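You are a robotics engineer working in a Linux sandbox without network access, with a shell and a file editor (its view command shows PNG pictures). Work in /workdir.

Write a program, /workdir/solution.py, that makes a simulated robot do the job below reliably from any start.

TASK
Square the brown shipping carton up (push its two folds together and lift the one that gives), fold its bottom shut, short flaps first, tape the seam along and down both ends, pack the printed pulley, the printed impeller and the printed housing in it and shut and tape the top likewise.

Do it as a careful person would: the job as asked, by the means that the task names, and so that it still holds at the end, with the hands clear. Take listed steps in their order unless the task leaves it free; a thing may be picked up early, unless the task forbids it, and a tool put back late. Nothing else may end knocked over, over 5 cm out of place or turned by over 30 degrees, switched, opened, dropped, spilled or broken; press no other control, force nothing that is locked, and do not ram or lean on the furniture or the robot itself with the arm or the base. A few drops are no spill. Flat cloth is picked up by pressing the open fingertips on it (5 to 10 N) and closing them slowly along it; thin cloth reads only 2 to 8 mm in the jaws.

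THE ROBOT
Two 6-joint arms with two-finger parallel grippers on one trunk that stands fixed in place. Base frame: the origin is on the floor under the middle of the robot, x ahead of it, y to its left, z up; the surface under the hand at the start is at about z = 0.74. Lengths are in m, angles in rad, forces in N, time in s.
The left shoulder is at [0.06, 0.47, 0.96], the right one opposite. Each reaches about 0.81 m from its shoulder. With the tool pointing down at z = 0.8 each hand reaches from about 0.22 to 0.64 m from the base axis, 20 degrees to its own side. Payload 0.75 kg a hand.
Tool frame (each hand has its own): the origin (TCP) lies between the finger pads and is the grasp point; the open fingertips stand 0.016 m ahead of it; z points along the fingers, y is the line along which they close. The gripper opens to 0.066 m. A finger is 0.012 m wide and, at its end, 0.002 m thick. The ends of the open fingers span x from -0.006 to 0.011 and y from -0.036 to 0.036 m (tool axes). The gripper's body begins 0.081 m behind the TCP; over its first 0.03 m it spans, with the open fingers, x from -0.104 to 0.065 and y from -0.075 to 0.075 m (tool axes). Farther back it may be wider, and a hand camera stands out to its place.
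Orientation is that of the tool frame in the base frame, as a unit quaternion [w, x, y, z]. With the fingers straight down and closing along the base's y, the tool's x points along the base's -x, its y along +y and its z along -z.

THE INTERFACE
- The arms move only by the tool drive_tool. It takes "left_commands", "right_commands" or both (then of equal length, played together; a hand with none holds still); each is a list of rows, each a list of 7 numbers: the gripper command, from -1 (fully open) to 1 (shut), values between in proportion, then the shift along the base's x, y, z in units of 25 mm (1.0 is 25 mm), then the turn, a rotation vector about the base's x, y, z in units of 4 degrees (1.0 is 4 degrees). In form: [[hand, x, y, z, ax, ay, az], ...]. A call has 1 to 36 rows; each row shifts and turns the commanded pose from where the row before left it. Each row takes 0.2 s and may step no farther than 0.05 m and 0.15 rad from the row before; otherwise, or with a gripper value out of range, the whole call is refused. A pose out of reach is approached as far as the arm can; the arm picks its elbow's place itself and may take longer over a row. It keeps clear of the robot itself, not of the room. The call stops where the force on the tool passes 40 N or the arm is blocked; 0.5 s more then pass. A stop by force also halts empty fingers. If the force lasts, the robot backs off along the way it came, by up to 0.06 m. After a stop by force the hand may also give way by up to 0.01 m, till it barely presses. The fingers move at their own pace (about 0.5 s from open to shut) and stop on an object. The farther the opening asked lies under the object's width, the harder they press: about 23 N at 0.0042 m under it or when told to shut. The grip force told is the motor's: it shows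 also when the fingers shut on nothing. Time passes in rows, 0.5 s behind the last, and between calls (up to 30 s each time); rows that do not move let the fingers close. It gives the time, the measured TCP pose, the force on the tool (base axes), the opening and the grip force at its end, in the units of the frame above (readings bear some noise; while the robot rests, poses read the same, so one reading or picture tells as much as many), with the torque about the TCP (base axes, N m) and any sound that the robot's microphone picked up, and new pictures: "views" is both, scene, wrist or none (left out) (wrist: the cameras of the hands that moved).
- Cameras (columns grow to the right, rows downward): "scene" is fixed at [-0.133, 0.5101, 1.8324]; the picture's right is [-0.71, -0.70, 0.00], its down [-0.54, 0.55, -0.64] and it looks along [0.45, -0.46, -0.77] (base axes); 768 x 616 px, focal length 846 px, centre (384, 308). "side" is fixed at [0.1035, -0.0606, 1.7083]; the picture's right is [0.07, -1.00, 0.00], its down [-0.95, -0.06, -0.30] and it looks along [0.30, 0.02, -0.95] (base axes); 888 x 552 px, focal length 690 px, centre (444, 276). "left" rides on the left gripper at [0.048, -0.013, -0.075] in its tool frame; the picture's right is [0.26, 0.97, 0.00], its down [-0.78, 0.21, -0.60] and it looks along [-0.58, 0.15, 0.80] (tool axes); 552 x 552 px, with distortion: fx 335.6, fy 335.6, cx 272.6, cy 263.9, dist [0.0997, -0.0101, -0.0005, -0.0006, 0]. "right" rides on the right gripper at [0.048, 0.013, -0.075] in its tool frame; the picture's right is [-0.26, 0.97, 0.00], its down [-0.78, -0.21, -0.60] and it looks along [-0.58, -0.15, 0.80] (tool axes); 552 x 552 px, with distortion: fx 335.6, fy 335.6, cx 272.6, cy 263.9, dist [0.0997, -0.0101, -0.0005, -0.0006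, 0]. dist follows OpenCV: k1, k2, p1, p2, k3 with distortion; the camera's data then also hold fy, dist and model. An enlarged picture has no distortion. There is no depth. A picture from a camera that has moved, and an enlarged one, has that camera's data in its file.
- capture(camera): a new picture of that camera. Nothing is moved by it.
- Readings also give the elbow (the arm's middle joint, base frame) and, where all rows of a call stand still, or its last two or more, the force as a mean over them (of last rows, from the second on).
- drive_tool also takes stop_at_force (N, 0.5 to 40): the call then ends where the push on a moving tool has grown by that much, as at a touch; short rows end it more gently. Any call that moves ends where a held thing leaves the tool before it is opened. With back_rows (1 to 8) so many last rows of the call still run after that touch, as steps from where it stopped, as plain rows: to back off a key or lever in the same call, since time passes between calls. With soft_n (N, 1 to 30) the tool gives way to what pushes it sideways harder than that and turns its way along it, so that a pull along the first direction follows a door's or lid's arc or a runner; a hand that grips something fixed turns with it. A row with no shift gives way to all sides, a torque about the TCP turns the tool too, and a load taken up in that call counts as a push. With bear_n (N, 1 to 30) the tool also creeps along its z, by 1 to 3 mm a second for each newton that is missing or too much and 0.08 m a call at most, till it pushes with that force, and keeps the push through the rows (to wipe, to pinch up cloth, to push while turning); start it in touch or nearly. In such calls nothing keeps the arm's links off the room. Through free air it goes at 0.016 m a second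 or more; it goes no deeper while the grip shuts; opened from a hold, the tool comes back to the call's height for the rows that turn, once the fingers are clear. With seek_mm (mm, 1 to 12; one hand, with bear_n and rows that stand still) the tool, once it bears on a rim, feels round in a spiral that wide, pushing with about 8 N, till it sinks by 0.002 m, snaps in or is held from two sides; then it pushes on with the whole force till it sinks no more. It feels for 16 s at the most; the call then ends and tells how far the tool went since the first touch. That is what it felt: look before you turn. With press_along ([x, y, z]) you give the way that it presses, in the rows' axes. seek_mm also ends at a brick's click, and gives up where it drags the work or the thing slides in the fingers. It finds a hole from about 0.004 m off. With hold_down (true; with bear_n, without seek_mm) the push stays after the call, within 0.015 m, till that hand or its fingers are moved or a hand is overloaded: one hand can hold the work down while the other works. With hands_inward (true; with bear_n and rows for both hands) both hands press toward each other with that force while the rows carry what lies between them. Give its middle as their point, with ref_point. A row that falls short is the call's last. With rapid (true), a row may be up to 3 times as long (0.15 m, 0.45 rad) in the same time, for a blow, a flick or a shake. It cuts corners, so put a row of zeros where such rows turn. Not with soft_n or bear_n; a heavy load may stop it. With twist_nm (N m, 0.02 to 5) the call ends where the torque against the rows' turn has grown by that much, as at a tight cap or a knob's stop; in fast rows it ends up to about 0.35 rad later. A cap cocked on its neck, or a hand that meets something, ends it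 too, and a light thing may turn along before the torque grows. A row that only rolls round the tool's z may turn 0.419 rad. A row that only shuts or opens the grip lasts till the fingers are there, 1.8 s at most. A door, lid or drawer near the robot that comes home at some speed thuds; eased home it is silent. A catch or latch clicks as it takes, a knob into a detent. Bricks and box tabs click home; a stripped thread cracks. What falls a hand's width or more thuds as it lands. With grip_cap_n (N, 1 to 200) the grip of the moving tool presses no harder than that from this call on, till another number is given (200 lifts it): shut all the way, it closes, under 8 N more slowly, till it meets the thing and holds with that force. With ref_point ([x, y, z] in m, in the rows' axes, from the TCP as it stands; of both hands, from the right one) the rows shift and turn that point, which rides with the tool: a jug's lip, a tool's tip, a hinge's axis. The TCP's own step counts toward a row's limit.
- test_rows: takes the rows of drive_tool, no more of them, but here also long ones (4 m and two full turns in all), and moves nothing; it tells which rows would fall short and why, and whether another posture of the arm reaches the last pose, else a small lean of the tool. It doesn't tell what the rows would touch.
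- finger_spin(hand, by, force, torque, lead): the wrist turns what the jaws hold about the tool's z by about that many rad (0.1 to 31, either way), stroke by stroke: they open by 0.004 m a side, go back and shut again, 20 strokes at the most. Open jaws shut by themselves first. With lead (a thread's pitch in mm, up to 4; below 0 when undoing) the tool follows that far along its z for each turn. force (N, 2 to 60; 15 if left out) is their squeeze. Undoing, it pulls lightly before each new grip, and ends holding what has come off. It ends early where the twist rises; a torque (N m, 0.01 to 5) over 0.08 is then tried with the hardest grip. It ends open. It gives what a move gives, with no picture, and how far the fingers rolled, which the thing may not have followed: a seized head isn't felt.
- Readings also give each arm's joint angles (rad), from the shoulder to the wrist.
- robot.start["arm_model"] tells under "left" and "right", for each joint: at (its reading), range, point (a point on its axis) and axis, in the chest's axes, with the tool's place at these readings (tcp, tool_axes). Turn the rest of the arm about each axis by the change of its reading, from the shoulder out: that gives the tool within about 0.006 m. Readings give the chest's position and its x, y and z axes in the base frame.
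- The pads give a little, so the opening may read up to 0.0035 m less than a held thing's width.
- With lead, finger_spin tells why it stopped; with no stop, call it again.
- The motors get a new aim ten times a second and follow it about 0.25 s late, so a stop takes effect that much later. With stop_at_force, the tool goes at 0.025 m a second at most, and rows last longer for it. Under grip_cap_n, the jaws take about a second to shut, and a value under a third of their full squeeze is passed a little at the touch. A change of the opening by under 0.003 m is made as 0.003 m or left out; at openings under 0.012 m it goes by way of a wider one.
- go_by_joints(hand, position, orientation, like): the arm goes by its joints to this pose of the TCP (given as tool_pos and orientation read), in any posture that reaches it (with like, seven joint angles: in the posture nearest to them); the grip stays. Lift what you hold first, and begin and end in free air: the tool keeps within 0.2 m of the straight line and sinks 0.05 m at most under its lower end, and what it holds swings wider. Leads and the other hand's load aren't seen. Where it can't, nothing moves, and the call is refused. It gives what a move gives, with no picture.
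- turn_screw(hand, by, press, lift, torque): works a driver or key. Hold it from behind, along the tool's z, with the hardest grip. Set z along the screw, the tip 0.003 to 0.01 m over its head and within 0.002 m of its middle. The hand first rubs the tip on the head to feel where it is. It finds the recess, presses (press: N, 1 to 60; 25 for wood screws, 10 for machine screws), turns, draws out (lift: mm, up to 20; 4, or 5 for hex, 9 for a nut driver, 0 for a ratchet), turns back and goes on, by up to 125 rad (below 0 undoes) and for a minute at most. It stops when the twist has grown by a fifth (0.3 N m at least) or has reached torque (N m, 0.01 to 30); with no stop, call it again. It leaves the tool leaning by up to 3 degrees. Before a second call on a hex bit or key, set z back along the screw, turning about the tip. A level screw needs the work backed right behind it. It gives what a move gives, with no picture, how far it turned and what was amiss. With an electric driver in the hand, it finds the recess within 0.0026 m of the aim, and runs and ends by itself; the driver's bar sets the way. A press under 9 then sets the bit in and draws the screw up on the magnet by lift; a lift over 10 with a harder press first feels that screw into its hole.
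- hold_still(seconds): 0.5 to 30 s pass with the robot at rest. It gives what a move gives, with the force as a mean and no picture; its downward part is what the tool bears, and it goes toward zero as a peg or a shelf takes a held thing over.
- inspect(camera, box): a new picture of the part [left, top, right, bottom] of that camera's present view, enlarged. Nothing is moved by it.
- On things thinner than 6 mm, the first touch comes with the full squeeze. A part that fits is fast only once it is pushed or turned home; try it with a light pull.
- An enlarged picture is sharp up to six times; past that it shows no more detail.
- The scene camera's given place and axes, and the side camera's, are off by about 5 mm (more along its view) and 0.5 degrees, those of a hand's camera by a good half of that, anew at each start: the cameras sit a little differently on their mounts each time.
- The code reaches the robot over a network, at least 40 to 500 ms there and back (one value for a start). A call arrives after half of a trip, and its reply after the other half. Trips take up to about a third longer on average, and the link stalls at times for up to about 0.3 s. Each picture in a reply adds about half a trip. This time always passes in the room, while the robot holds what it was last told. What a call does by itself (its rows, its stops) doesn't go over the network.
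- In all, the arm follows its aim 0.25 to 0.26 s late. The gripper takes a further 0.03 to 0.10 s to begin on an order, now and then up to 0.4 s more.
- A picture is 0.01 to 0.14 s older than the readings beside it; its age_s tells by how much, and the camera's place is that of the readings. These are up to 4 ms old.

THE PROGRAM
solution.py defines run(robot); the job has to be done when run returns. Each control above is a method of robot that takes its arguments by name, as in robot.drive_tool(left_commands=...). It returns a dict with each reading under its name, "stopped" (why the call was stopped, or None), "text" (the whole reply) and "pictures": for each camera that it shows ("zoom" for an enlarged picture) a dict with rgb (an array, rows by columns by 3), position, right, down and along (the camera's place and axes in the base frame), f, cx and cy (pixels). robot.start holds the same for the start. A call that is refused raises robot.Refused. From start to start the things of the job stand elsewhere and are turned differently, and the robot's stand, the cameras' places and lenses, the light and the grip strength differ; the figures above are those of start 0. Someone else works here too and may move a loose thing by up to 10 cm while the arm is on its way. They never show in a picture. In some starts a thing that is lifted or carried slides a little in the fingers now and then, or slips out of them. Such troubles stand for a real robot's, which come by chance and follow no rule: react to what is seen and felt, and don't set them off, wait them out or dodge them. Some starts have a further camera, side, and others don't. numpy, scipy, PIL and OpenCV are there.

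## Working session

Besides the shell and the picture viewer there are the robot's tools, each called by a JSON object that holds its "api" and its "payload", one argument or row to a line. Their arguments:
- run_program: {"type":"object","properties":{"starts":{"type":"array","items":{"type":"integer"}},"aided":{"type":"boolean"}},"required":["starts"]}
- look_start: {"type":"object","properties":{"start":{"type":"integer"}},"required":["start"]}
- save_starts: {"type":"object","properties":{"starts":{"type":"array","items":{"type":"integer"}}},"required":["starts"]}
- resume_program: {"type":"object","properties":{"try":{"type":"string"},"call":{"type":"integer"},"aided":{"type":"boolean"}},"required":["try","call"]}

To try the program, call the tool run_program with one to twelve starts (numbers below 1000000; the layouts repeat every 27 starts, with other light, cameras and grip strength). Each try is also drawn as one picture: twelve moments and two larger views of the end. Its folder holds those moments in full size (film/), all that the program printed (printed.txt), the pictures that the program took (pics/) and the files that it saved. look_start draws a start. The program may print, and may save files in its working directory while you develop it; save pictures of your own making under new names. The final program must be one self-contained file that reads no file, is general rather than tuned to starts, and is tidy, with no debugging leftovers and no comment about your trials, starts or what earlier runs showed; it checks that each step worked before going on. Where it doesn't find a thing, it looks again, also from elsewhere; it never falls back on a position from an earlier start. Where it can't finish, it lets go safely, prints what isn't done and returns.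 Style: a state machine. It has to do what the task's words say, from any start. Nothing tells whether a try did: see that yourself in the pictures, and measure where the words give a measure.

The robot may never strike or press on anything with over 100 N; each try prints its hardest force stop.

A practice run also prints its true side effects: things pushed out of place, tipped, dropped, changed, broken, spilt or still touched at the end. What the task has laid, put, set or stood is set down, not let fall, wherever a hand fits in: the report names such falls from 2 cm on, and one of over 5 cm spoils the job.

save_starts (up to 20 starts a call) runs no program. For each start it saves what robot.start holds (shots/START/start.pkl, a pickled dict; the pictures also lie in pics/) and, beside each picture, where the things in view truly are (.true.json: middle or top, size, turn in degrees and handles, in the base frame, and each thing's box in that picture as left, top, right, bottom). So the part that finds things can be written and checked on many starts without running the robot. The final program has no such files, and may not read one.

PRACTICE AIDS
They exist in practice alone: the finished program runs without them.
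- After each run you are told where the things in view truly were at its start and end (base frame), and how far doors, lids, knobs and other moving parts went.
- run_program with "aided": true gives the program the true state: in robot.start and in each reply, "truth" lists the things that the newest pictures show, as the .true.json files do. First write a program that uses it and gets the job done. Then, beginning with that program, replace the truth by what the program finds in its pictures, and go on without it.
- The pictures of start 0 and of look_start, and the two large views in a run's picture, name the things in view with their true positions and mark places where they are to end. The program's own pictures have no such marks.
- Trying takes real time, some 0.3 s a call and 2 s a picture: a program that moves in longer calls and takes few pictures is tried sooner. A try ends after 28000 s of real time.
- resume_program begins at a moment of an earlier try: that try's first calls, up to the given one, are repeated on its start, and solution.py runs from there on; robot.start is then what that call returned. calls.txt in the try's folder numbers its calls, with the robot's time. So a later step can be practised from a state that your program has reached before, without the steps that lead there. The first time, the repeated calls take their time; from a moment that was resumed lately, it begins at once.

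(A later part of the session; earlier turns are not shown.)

```bash
cd /workdir && ls && wc -l src/*.py dev/*.py
```

```text
__pycache__
dev
mont.py
pics
runs
shots
solution.py
src
start0
summ.py
   166 src/10_geo.py
   184 src/20_arms.py
   230 src/30_cams.py
    83 src/40_carton.py
   237 src/50_sight.py
    69 src/60_ground.py
   805 src/70_job.py
    54 dev/a1.py
    33 dev/a2.py
    13 dev/a3.py
    27 dev/a4.py
    19 dev/a5.py
    10 dev/a6.py
     8 dev/a7.py
     5 dev/a8.py
    68 dev/base.py
    26 dev/cam.py
    11 dev/dbg.py
    28 dev/e1.py
   117 dev/e10.py
    11 dev/e11.py
    38 dev/e12.py
    73 dev/e13.py
    25 dev/e14.py
    12 dev/e15.py
    21 dev/e2.py
    18 dev/e3.py
    18 dev/e4.py
    20 dev/e5.py
    24 dev/e6.py
    26 dev/e7.py
    39 dev/e8.py
    18 dev/e9.py
   112 dev/h.py
    28 dev/kin.py
     4 dev/lib.py
    20 dev/old.py
    21 dev/r1.py
     9 dev/shots.py
     4 dev/t.py
  2734 total
```

```bash
cd /workdir && cat src/10_geo.py src/20_arms.py src/30_cams.py
```

```text
import itertools
import math
from collections import Counter

import cv2
import numpy as np
from scipy.optimize import least_squares
from scipy.spatial.transform import Rotation

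# ---------------------------------------------------------------- geometry

TABLE = 0.74
TIP = 0.016  # from the grasp point to the fingertips
HANDS = ("left", "right")
SIDE = {"left": 1.0, "right": -1.0}
rad, deg = math.radians, math.degrees


def vec(*a):
    return np.array(a, float)


EX, EY, EZ = np.eye(3)


def norm(v):
    return float(np.linalg.norm(v))


def unit(v):
    return np.asarray(v, float) / norm(v)


def turn(v):
    """Rotation matrix of a rotation vector."""
    return cv2.Rodrigues(np.asarray(v, float))[0]


def turn_of(R):
    """Rotation vector of a rotation matrix."""
    return Rotation.from_matrix(R).as_rotvec()


def heading(a):
    return vec(math.cos(a), math.sin(a), 0)


def bearing(v):
    return math.atan2(v[1], v[0])


def level(v):
    return vec(v[0], v[1], 0)


def wrap(a, period=2 * math.pi):
    return (a + period / 2) % period - period / 2


def axes(z, x=None, y=None):
    """Tool axes with the fingers along z, and x or y as near as can be to the one given."""
    z = unit(z)
    x = np.cross(y, z) if x is None else np.asarray(x, float)
    x = unit(x - z * (x @ z))
    return np.column_stack([x, np.cross(z, x), z])


def slanted(toward, dip):
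    """The direction that points along a level vector and dips by so many degrees."""
    return unit(toward) * math.cos(rad(dip)) - EZ * math.sin(rad(dip))


class Pose:
    """A place and three axes."""

    def __init__(self, p, R):
        self.p, self.R = np.asarray(p, float), np.asarray(R, float)

    def __matmul__(self, other):
        if isinstance(other, Pose):
            return Pose(self.p + self.R @ other.p, self.R @ other.R)
        return self.p + np.asarray(other, float) @ self.R.T

    def __add__(self, shift):
        return Pose(self.p + shift, self.R)

    def __sub__(self, shift):
        return Pose(self.p - shift, self.R)

    def inverse(self):
        return Pose(-self.R.T @ self.p, self.R.T)

    def about(self, centre, rotvec):
        S = turn(rotvec)
        return Pose(centre + S @ (self.p - centre), S @ self.R)

    def toward(self, other, t):
        return Pose(self.p + t * (other.p - self.p), turn(t * turn_of(other.R @ self.R.T)) @ self.R)

    def apart(self, other):
        return norm(other.p - self.p), norm(turn_of(other.R @ self.R.T))


class Trouble(Exception):
    """A step did not work out."""


# -------------------------------------------------------------- kinematics

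SHOULDER = {hand: vec(0.06, 0.47 * SIDE[hand], 0.96) for hand in HANDS}
UPPER_ARM, ELBOW_SET, FOREARM, WRIST = math.hypot(0.3, 0.06), math.atan2(0.06, 0.3), 0.3, 0.2
JOINT_RANGE = np.array([[-3.05, 3.05], [-1.81, 1.22], [0.035, 3.10], [-3.05, 3.05], [-1.83, 2.19], [-3.05, 3.05]])
FLANGE = np.array([[0, 0, 1.0], [0, 1, 0], [-1, 0, 0]])


def links(hand, q):
    """The tool's pose, the elbow and the wrist at these joint angles."""
    s = -SIDE[hand]
    waist = turn(EZ * s * q[0])
    elbow = SHOULDER[hand] + waist @ turn(EY * (q[1] + ELBOW_SET)) @ EZ * UPPER_ARM
    forearm = waist @ turn(EY * (q[1] + q[2] - math.pi / 2))
    wrist = elbow + forearm @ EX * FOREARM
    tool = forearm @ turn(EX * s * q[3]) @ turn(EY * q[4]) @ turn(EX * s * q[5])
    return Pose(wrist + tool @ EX * WRIST, tool @ FLANGE), elbow, wrist


def forward(hand, q):
    return links(hand, q)[0]


def inverse(hand, pose, margin=0.0):
    """Joint angles for a pose (elbow up, wrist bent forward), or None if out of reach."""
    s = -SIDE[hand]
    d = pose.p - pose.R[:, 2] * WRIST - SHOULDER[hand]
    span, out = norm(d), math.hypot(d[0], d[1])
    c = (UPPER_ARM ** 2 + span ** 2 - FOREARM ** 2) / (2 * UPPER_ARM * span)
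    if abs(c) > 1:
        return None
    waist, lean = math.atan2(d[1], d[0]), math.atan2(out, d[2]) - math.acos(c)
    dip = math.atan2(UPPER_ARM * math.cos(lean) - d[2], out - UPPER_ARM * math.sin(lean))
    M = (turn(EZ * waist) @ turn(EY * dip)).T @ pose.R @ FLANGE.T
    q = vec(s * waist, lean - ELBOW_SET, dip - lean + ELBOW_SET + math.pi / 2, s * math.atan2(M[1, 0], -M[2, 0]),
            math.acos(np.clip(M[0, 0], -1, 1)), s * math.atan2(M[0, 1], M[0, 2]))
    inside = (q > JOINT_RANGE[:, 0] + margin).all() and (q < JOINT_RANGE[:, 1] - margin).all()
    return q if inside and q[4] > margin else None


def ease(hand, path):
    """How far, in rad, the arm stays from its limits, from full stretch and from a straight wrist along a path."""
    track = [inverse(hand, pose) for pose in path]
    if any(q is None for q in track) or np.abs(np.diff(track, axis=0)).max(initial=0) > 1.2:
        return -1.0
    q = np.array(track)
    return min((q - JOINT_RANGE[:, 0]).min(), (JOINT_RANGE[:, 1] - q).min(), q[:, 4].min() - 0.25, q[:, 2].min() / 2 - 0.25)


def tip_at(point, R, corner=(0, 0, 0)):
    """The pose with these axes that has the fingertip, or a corner so far beside it, at the point."""
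    return Pose(point - R @ (EZ * TIP + corner), R)


def leaning(toward, dip):
    """Tool axes that point along a level vector and dip, with the jaws level and the camera on the underside."""
    return axes(slanted(toward, dip), y=np.cross(EZ, toward))


# -------------------------------------------------------------------- arms

OPEN, SHUT = -1.0, 1.0
ROW_SHIFT, ROW_TURN, ROWS = 0.045, 0.14, 36
DRAG = np.radians([0.2, 0.65, 0.6, 0.2, 0.25, 0.3])  # how far friction keeps each joint behind its command
STIFFNESS = vec(70, 280, 260, 22, 65, 13)  # of the joints, N m a rad
SAG = 9.0  # the arm hangs under its command as if this force pulled at the wrist


def opening(width):
    """The gripper command for this gap between the fingers."""
    return 1 - 2 * min(width / 0.066, 1)


def torques(hand, q, push, contact, weight, centre):
    """The joint torques that hold up the arm and a weight and make the contact point push with this force."""
    def work(q):
        tool, _, wrist = links(hand, q)
        return (tool @ contact) @ push + (tool @ centre)[2] * weight + tool.p[2] + SAG * wrist[2]

    here = work(q)
    return vec(*((work(q + step) - here) / 1e-5 for step in np.eye(6) * 1e-5))


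class Arms:
    """Moves the hands to true poses: the joints' zero errors, their give and their friction are made up for."""

    def __init__(self, robot):
        self.robot, self.reading = robot, robot.start
        self.zero = {hand: np.zeros(6) for hand in HANDS}
        self.grip = {hand: OPEN if self.gap(hand) > 0.06 else SHUT for hand in HANDS}
        self.sent, self.aim, self.lead, self.trim, self.push, self.anchored = {}, {}, {}, {}, {}, {}
        self.contact = {hand: EZ * TIP for hand in HANDS}
        self.load = {hand: (0.0, np.zeros(3)) for hand in HANDS}
        for hand in HANDS:
            self.restart(hand)

    def restart(self, hand):
        """The robot's command has fallen back to about where the hand is."""
        self.sent[hand], self.aim[hand], self.anchored[hand] = self.told_pose(hand), self.joints(hand), False
        self.lead[hand], self.trim[hand], self.push[hand] = np.zeros(6), np.zeros(6), np.zeros(3)

    def command(self, hand):
        """The pose to ask for, so that the joints get to their aim and the hand pushes as it should."""
        q = self.aim[hand]
        give = torques(hand, q, self.push[hand], self.contact[hand], *self.load[hand]) / STIFFNESS
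        return forward(hand, q - self.zero[hand] + self.lead[hand] + self.trim[hand] + give)

    def anchor(self, hand, q):
        """Goes to these joint angles by an absolute command, so that later steps count from a known pose."""
        self.restart(hand)
        self.aim[hand] = q
        pose = self.command(hand)
        x, y, z, w = Rotation.from_matrix(pose.R).as_quat().tolist()
        self.reading = self.robot.go_by_joints(hand=hand, position=pose.p.tolist(), orientation=[w, x, y, z],
                                               like=np.insert(q - self.zero[hand], 2, 0).tolist())
        self.sent[hand], self.anchored[hand] = pose, True
        self.check([hand])

    def check(self, hands):
        if self.reading["stopped"]:
            for hand in hands:
                self.restart(hand)
            raise Trouble(self.reading["stopped"])

    def heard(self, sound):
        return sound in str(self.reading.get("heard"))

    def set_zero(self, hand, zero):
        self.aim[hand] = self.aim[hand] + zero - self.zero[hand]
        self.zero[hand] = zero

    def told_pose(self, hand):
        w, x, y, z = self.reading[hand + "_orientation"]
        return Pose(self.reading[hand + "_tool_pos"], Rotation.from_quat([x, y, z, w]).as_matrix())

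    def told_joints(self, hand):
        return np.delete(np.array(self.reading[hand + "_joint angles"], float), 2)

    def joints(self, hand):
        return self.told_joints(hand) + self.zero[hand]

    def pose(self, hand):
        return forward(hand, self.joints(hand))

    def goal(self, hand):
        return forward(hand, self.aim[hand])

    def miss(self, hand):
        """How far the hand stands from its goal."""
        return self.pose(hand).p - self.goal(hand).p

    def gap(self, hand):
        return self.reading[hand + "_finger_gap"]

    @staticmethod
    def solve(hand, pose):
        q = inverse(hand, pose)
        if q is None:
            raise Trouble("the %s hand cannot reach %s" % (hand, np.round(pose.p, 3)))
        return q

    def play(self, tracks, push=None, rest=0, **options):
        """Plays lists of joint angles, one a row, while the pushes change to those given."""
        moving = max(len(track) for track in tracks.values())
        ramps = {hand: (push or {}).get(hand, self.push[hand]) for hand in tracks}
        ramps = {hand: ramp if np.ndim(ramp) == 2 else np.linspace(self.push[hand], ramp, moving + 1)[1:]
                 for hand, ramp in ramps.items()}
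        for first in range(0, moving + rest, ROWS):
            commands = {}
            for hand, track in tracks.items():
                rows = commands[hand + "_commands"] = []
                for i in range(first, min(moving + rest, first + ROWS)):
                    q = track[min(i, len(track) - 1)]
                    self.lead[hand] = np.clip(self.lead[hand] + 4 * (q - self.aim[hand]), -DRAG, DRAG)
                    self.trim[hand] = self.trim[hand] * math.exp(-norm(q - self.aim[hand]) / 0.7)
                    self.aim[hand], self.push[hand] = q, ramps[hand][min(i, moving - 1)]
                    was, now = self.sent[hand], self.command(hand)
                    shift, angle = was.apart(now)
                    self.sent[hand] = now = was.toward(now, 1 / max(1, shift / 0.0495, angle / 0.149))
                    rows.append([self.grip[hand], *((now.p - was.p) / 0.025).tolist(),
                                 *(turn_of(now.R @ was.R.T) / rad(4)).tolist()])
            self.reading = self.robot.drive_tool(**commands, **options)
            self.check(tracks)

    def follow(self, paths, step=ROW_SHIFT, twist=ROW_TURN, pushes=None, **options):
        """The hands pass through their lists of poses together, on straight lines, with a push for each pose."""
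        last = {hand: self.goal(hand) for hand in paths}
        tracks, ramps = {hand: [] for hand in paths}, {hand: [self.push[hand]] for hand in pushes or ()}
        for i in range(max(len(path) for path in paths.values())):
            goals = {hand: path[min(i, len(path) - 1)] for hand, path in paths.items()}
            spans = [last[hand].apart(goals[hand]) for hand in paths]
            count = max(1, *(math.ceil(max(shift / step, angle / twist)) for shift, angle in spans))
            for hand in paths:
                tracks[hand] += [self.solve(hand, last[hand].toward(goals[hand], (k + 1) / count)) for k in range(count)]
            for hand, ramp in ramps.items():
                ramp += list(np.linspace(ramp[-1], pushes[hand][i], count + 1)[1:])
            last = goals
        if pushes:
            options["push"] = {hand: ramp[1:] for hand, ramp in ramps.items()}
        self.play(tracks, **options)

    def move(self, goals, **options):
        self.follow({hand: [goal] for hand, goal in goals.items()}, **options)

    def shift(self, shifts, **options):
        self.move({hand: self.goal(hand) + shift for hand, shift in shifts.items()}, **options)

    def swing(self, goals, **options):
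        """The hands go to poses, or to joint angles, by their joints."""
        tracks = {}
        for hand, goal in goals.items():
            start, end = self.aim[hand], self.solve(hand, goal) if isinstance(goal, Pose) else goal
            ts = np.linspace(0, 1, 21)
            poses = [forward(hand, start + t * (end - start)) for t in ts]
            spans = [a.apart(b) for a, b in zip(poses, poses[1:])]
            least = np.abs(end - start).max() / 20 / 0.2 + 1e-6
            cost = np.cumsum([0] + [max(shift / ROW_SHIFT, angle / ROW_TURN, least) for shift, angle in spans])
            marks = np.linspace(0, cost[-1], math.ceil(cost[-1]) + 1)[1:]
            tracks[hand] = [start + t * (end - start) for t in np.interp(marks, cost, ts)]
        self.play(tracks, **options)

    def press(self, push, rows=4, **options):
        """The hands keep their aims and change how they push."""
        self.play({hand: [self.aim[hand]] * rows for hand in push}, push=push, **options)

    def set_grip(self, grips, **options):
        self.grip.update(grips)
        self.play({hand: [self.aim[hand]] * 2 for hand in grips}, **options)

    def settle(self, hands, within=0.0015, tries=3):
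        """Corrects what is left of the joints' errors, in free air."""
        for _ in range(tries):
            off = [hand for hand in hands if norm(self.miss(hand)) > within]
            if not off:
                break
            for hand in off:
                error = self.aim[hand] - self.joints(hand)
                error[np.abs(error) < rad(0.1)] = 0
                self.trim[hand] = self.trim[hand] + error
                self.lead[hand] = np.where(error * self.lead[hand] < 0, 0.5 * DRAG * np.sign(error), self.lead[hand])
            self.play({hand: [self.aim[hand]] for hand in off})


# ----------------------------------------------------------------- cameras

COLOURS = {  # lowest and highest hue in degrees, least saturation
    "table": (75, 203, 0.15), "brown": (15, 55, 0.1), "red": (-70, 10, 0.2), "yellow": (37, 72, 0.42),
    "navy": (214, 250, 0.52), "orange": (22, 39, 0.42), "blue": (205, 224, 0.45)}


class View:
    """One picture, freed of its distortion, with its camera's lens and true pose."""

    def __init__(self, name, picture, arms):
        self.name, self.rgb, self.layers = name, np.ascontiguousarray(picture["rgb"]), {}
        self.focal = vec(picture["f"], picture.get("fy") or picture["f"])
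        self.centre = vec(picture["cx"], picture["cy"]) - 0.5
        self.size = np.array(self.rgb.shape[1::-1])
        if picture.get("dist") is not None:
            lens = np.vstack([np.column_stack([np.diag(self.focal), self.centre]), EZ])
            self.rgb = cv2.undistort(self.rgb, lens, np.asarray(picture["dist"], float))
        R = np.column_stack([picture[key] for key in ("right", "down", "along")])
        self.pose = self.told = Pose(picture["position"], Rotation.from_matrix(R).as_matrix())
        self.joints = {hand: arms.told_joints(hand) for hand in HANDS}
        if name in HANDS:
            self.mount = arms.told_pose(name).inverse() @ self.told

    def correct(self, zero, errors):
        """Puts the camera where it truly is, given the joints' zero errors and the mounts' errors."""
        error = errors.get(self.name, np.zeros(6))
        base = self.told
        if self.name in HANDS:
            base = forward(self.name, self.joints[self.name] + zero[self.name]) @ self.mount
        self.pose = base @ Pose(error[:3], turn(error[3:]))
        return self

    def pixel(self, points):
        """Where points show; those behind the camera land far outside."""
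        d = (np.asarray(points, float) - self.pose.p) @ self.pose.R
        px = d[..., :2] / np.maximum(d[..., 2:], 0.01) * self.focal + self.centre
        return np.where(d[..., 2:] > 0.01, np.clip(px, -1e4, 1e4), -1e4)

    def ray(self, pixels):
        n = (np.asarray(pixels, float) - self.centre) / self.focal
        return np.concatenate([n, np.ones(n.shape[:-1] + (1,))], -1) @ self.pose.R.T

    def sample(self, image, points, blend=cv2.INTER_LINEAR):
        """The image's values at a grid of points; zero outside the picture."""
        px = self.pixel(points).astype(np.float32)
        return cv2.remap(image, px[..., 0], px[..., 1], blend)

    def mask(self, colour):
        """1 where the picture has that colour, else 0."""
        if colour not in self.layers:
            smooth = cv2.GaussianBlur(self.rgb.astype(np.float32), (0, 0), 0.8)
            hue, saturation, value = cv2.split(cv2.cvtColor(smooth, cv2.COLOR_RGB2HSV))
            low, high, least = COLOURS[colour]
            fits = ((hue - low) % 360 < high - low) & (saturation > least) & (saturation * value > 9)
            if colour == "brown":  # in a strong light card looks grey, which can be told only against the table
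                rays = self.ray(np.stack(np.meshgrid(*map(np.arange, self.size)), -1))
                x, y, _ = np.moveaxis(self.pose.p + rays * (TABLE - self.pose.p[2]) / np.minimum(rays[..., 2:], -1e-3), -1, 0)
                fits |= (saturation < 0.15) & (value > 85) & (x > 0.27) & (x < 0.57) & (np.abs(y) < 0.6)
            self.layers[colour] = fits.astype(np.float32)
        return self.layers[colour]

    def evidence(self, colour):
        """How much each pixel speaks for a thing of that colour: the table rules it out, anything else may hide it."""
        if ("for", colour) not in self.layers:
            doubt = 0.03 if colour == "brown" else 0.15
            self.layers["for", colour] = (1 + doubt) * self.mask(colour) - (1 - doubt) * self.mask("table") - doubt
        return self.layers["for", colour]

    def slopes(self):
        """The products xx, xy and yy of the picture's slopes in colour."""
        if "slopes" not in self.layers:
            light = cv2.GaussianBlur(np.log(self.rgb.astype(np.float32) + 25), (0, 0), 1.2)
            x, y = (cv2.Sobel(light, -1, k, 1 - k, scale=1 / 8) for k in (1, 0))
            self.layers["slopes"] = np.stack([(a * b).mean(-1) for a, b in ((x, x), (x, y), (y, y))], -1)
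        return self.layers["slopes"]

    def outline(self, solids, margin=0):
        """The pixels that some convex solids cover, as a window of the picture and a mask in it."""
        corners = [self.pixel(solid) for solid in solids]
        every = np.concatenate(corners)
        low = np.clip(every.min(0).astype(int) - margin, 0, self.size)
        high = np.clip(every.max(0).astype(int) + margin + 2, 0, self.size)
        if (high <= low).any() or every.min() <= -1e4:
            return np.s_[:1, :1], np.zeros((1, 1), np.uint8)
        mask = np.zeros((high - low)[::-1], np.uint8)
        for px in corners:
            cv2.fillConvexPoly(mask, cv2.convexHull(np.round((px - low) * 8).astype(np.int32)), 1, shift=3)
        return np.s_[low[1]:high[1], low[0]:high[0]], mask


class Map:
    """A grid over the table, rows along x and columns along y."""

    def __init__(self, cell, xs=(0.12, 0.84), ys=(-0.8, 0.7)):
        self.cell, self.corner = cell, vec(xs[0], ys[0])
        self.xy = np.stack(np.meshgrid(np.arange(*xs, cell), np.arange(*ys, cell), indexing="ij"), -1)

    def at(self, z):
        return np.concatenate([self.xy, np.full(self.xy.shape[:2] + (1,), z)], -1)

    def index(self, point):
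        i = np.round((np.asarray(point)[..., :2] - self.corner) / self.cell).astype(int)
        return np.clip(i[..., 0], 0, self.xy.shape[0] - 1), np.clip(i[..., 1], 0, self.xy.shape[1] - 1)


def box_kernel(n):
    return np.ones((n, n), np.uint8)


class Calibration:
    """Finds the joints' zero errors and the cameras' true mounts by matching the table's grain between pictures."""

    GRID = Map(0.00125)
    PATCH = 22

    def __init__(self, views):
        self.views = views
        self.names = sorted({view.name for view in views})
        spread = [[0.02, 0.01, 0.01, 0.05, 0.04, 0.05]] * 2
        spread += [[0.003] * 3 + [0.005] * 3 if name in HANDS else [0.006] * 3 + [0.009] * 3 for name in self.names]
        self.spread = np.concatenate(spread)
        self.values = np.zeros(len(self.spread))
        self.apply(self.values)

    def apply(self, values):
        parts = values.reshape(-1, 6)
        self.zero, self.errors = dict(zip(HANDS, parts)), dict(zip(self.names, parts[2:]))
        for view in self.views:
            view.correct(self.zero, self.errors)

    def grain(self, view):
        """The table's grain as seen from straight above, and where it is seen."""
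        points = self.GRID.at(TABLE)
        green = cv2.morphologyEx(view.mask("table").astype(np.uint8), cv2.MORPH_CLOSE, box_kernel(5))
        seen = view.sample(cv2.erode(green, box_kernel(5)), points, cv2.INTER_NEAREST).astype(np.float32)
        seen *= np.linalg.norm(points - view.pose.p, axis=-1) * 0.45 < view.pose.p[2] - TABLE
        light = view.sample(np.log(cv2.GaussianBlur(view.rgb.sum(-1).astype(np.float32), (0, 0), 0.7) + 20), points)
        fine, coarse = (cv2.GaussianBlur(light * seen, (0, 0), s) / (cv2.GaussianBlur(seen, (0, 0), s) + 1e-3)
                        for s in (0.9, 3.5))
        return np.clip((fine - coarse) * seen, -0.1, 0.1), cv2.blur(seen, (2 * self.PATCH + 1,) * 2)

    def match(self, a, b, reach, stride):
        """Points of the map a and where their grain lies on the map b."""
        (grain_a, cover_a), (grain_b, cover_b) = a, b
        w, pairs = self.PATCH, []
        wide = cv2.copyMakeBorder(grain_b, reach, reach, reach, reach, cv2.BORDER_CONSTANT)
        usable = (cover_a > 0.85) & (cover_b > (0.4 if reach > 20 else 0.8))
        for i, j in np.argwhere(usable[w:-w:stride, w:-w:stride]) * stride + w:
            score = cv2.matchTemplate(wide[i - w:i + w + 2 * reach + 1, j - w:j + w + 2 * reach + 1],
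                                      grain_a[i - w:i + w + 1, j - w:j + w + 1], cv2.TM_CCORR)
            m, n = np.unravel_index(score.argmax(), score.shape)
            if not (0 < m < 2 * reach and 0 < n < 2 * reach):
                continue
            found = wide[i - w + m:i + w + m + 1, j - w + n:j + w + n + 1]
            if score[m, n] > 0.35 * norm(found) * norm(grain_a[i - w:i + w + 1, j - w:j + w + 1]):
                peak = [0.5 * (s[0] - s[2]) / (s[0] - 2 * s[1] + s[2] - 1e-12)
                        for s in (score[m - 1:m + 2, n], score[m, n - 1:n + 2])]
                pairs.append([self.GRID.xy[i, j], self.GRID.xy[i, j] + (vec(m, n) - reach + peak) * self.GRID.cell])
        if len(pairs) < 8:
            return None
        pairs = np.array(pairs)
        _, agree = cv2.estimateAffine2D(pairs[:, 0] * 1000, pairs[:, 1] * 1000, ransacReprojThreshold=4)
        pairs = pairs[agree[:, 0] > 0]
        if len(pairs) < 8 or agree.mean() < 0.25:
            return None
        pairs = pairs[::math.ceil(len(pairs) / 24)]
        return np.concatenate([pairs, np.full((len(pairs), 2, 1), TABLE)], -1)

    def refine(self, reach, stride):
        """One round of matching and fitting. Gives the matched pictures of each camera and the error left."""
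        maps = [self.grain(view) for view in self.views]
        ties = []
        for i, a in enumerate(self.views):
            for j, b in enumerate(self.views[:i]):
                pairs = self.match(maps[i], maps[j], reach, stride)
                if pairs is not None:
                    ties.append((i, a.pixel(pairs[:, 0]), j, b.pixel(pairs[:, 1])))
        if not ties:
            return {}, math.inf
        owner = np.concatenate([np.full(len(tie[1]), tie[k]) for k in (0, 2) for tie in ties])
        pixels = np.concatenate([tie[k] for k in (1, 3) for tie in ties])
        rays = {i: self.views[i].ray(pixels[owner == i]) @ self.views[i].pose.R for i in set(owner)}

        def misfit(values):
            self.apply(values)
            points = np.zeros((len(owner), 2))
            for i, ray in rays.items():
                camera = self.views[i].pose
                d = ray @ camera.R.T
                points[owner == i] = camera.p[:2] + d[:, :2] * (TABLE - camera.p[2]) / d[:, 2:]
            first, second = np.split(points, 2)
            return np.concatenate([(first - second).ravel() / 0.001, values / self.spread])

        fit = least_squares(misfit, self.values, x_scale=self.spread, loss="soft_l1", max_nfev=15)
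        self.values = fit.x
        self.apply(self.values)
        matched = {name: sum(self.views[i].name == name for i in rays) for name in self.names}
        return matched, float(np.median(np.abs(fit.fun[:-len(self.values)]))) * 0.001

    def run(self):
        for reach, stride in ((48, 24), (24, 24), (8, 22), (4, 22)):
            matched, error = self.refine(reach, stride)
        return all(matched.get(hand, 0) >= 4 for hand in HANDS) and error < 0.001


SURVEY = np.radians([[41, 24, 62, -2, 92, -92], [89, 10, 106, -68, 92, -74], [71, -7, 130, -97, 44, -64],
                     [41, 28, 63, 1, 86, 107], [-24, -27, 144, 74, 58, 94], [-44, -44, 155, 68, 78, 24]])
PARK = np.radians([0, -40, 120, 0, 85, 0])


def peering(hand, target, azimuth, dip, distance):
    """A pose from which the hand's camera sees the target clear of the fingers. The angles are in degrees."""
    R = leaning(heading(rad(azimuth)), dip + 21)
    return Pose(target - R @ (unit(vec(-0.36, 0.09 * SIDE[hand], 0.93)) * distance + vec(0.048, 0, -0.075)), R)


def lookouts(hand, target, cameras, distance=0.42):
    """Poses from which to peer at a target, first those that leave the fixed cameras' view of it free."""
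    found = []
    for swing, dip in itertools.product((0, 20, 40, 60, -20), (45, 35, 57)):
        pose = peering(hand, target, -SIDE[hand] * (90 - swing), dip, distance)
        if ease(hand, [pose]) > 0.1:
            _, elbow, wrist = links(hand, inverse(hand, pose))
            arm = np.concatenate([np.linspace(pose.p, wrist, 4), np.linspace(wrist, elbow, 5)])
            free = [np.linalg.norm(np.cross(arm - camera, unit(target - camera)), axis=1).min() for camera in cameras]
            found.append((abs(swing) + abs(dip - 45) - 1000 * np.minimum(free, 0.19).sum(), pose))
    return [pose for _, pose in sorted(found, key=lambda entry: entry[0])]
```

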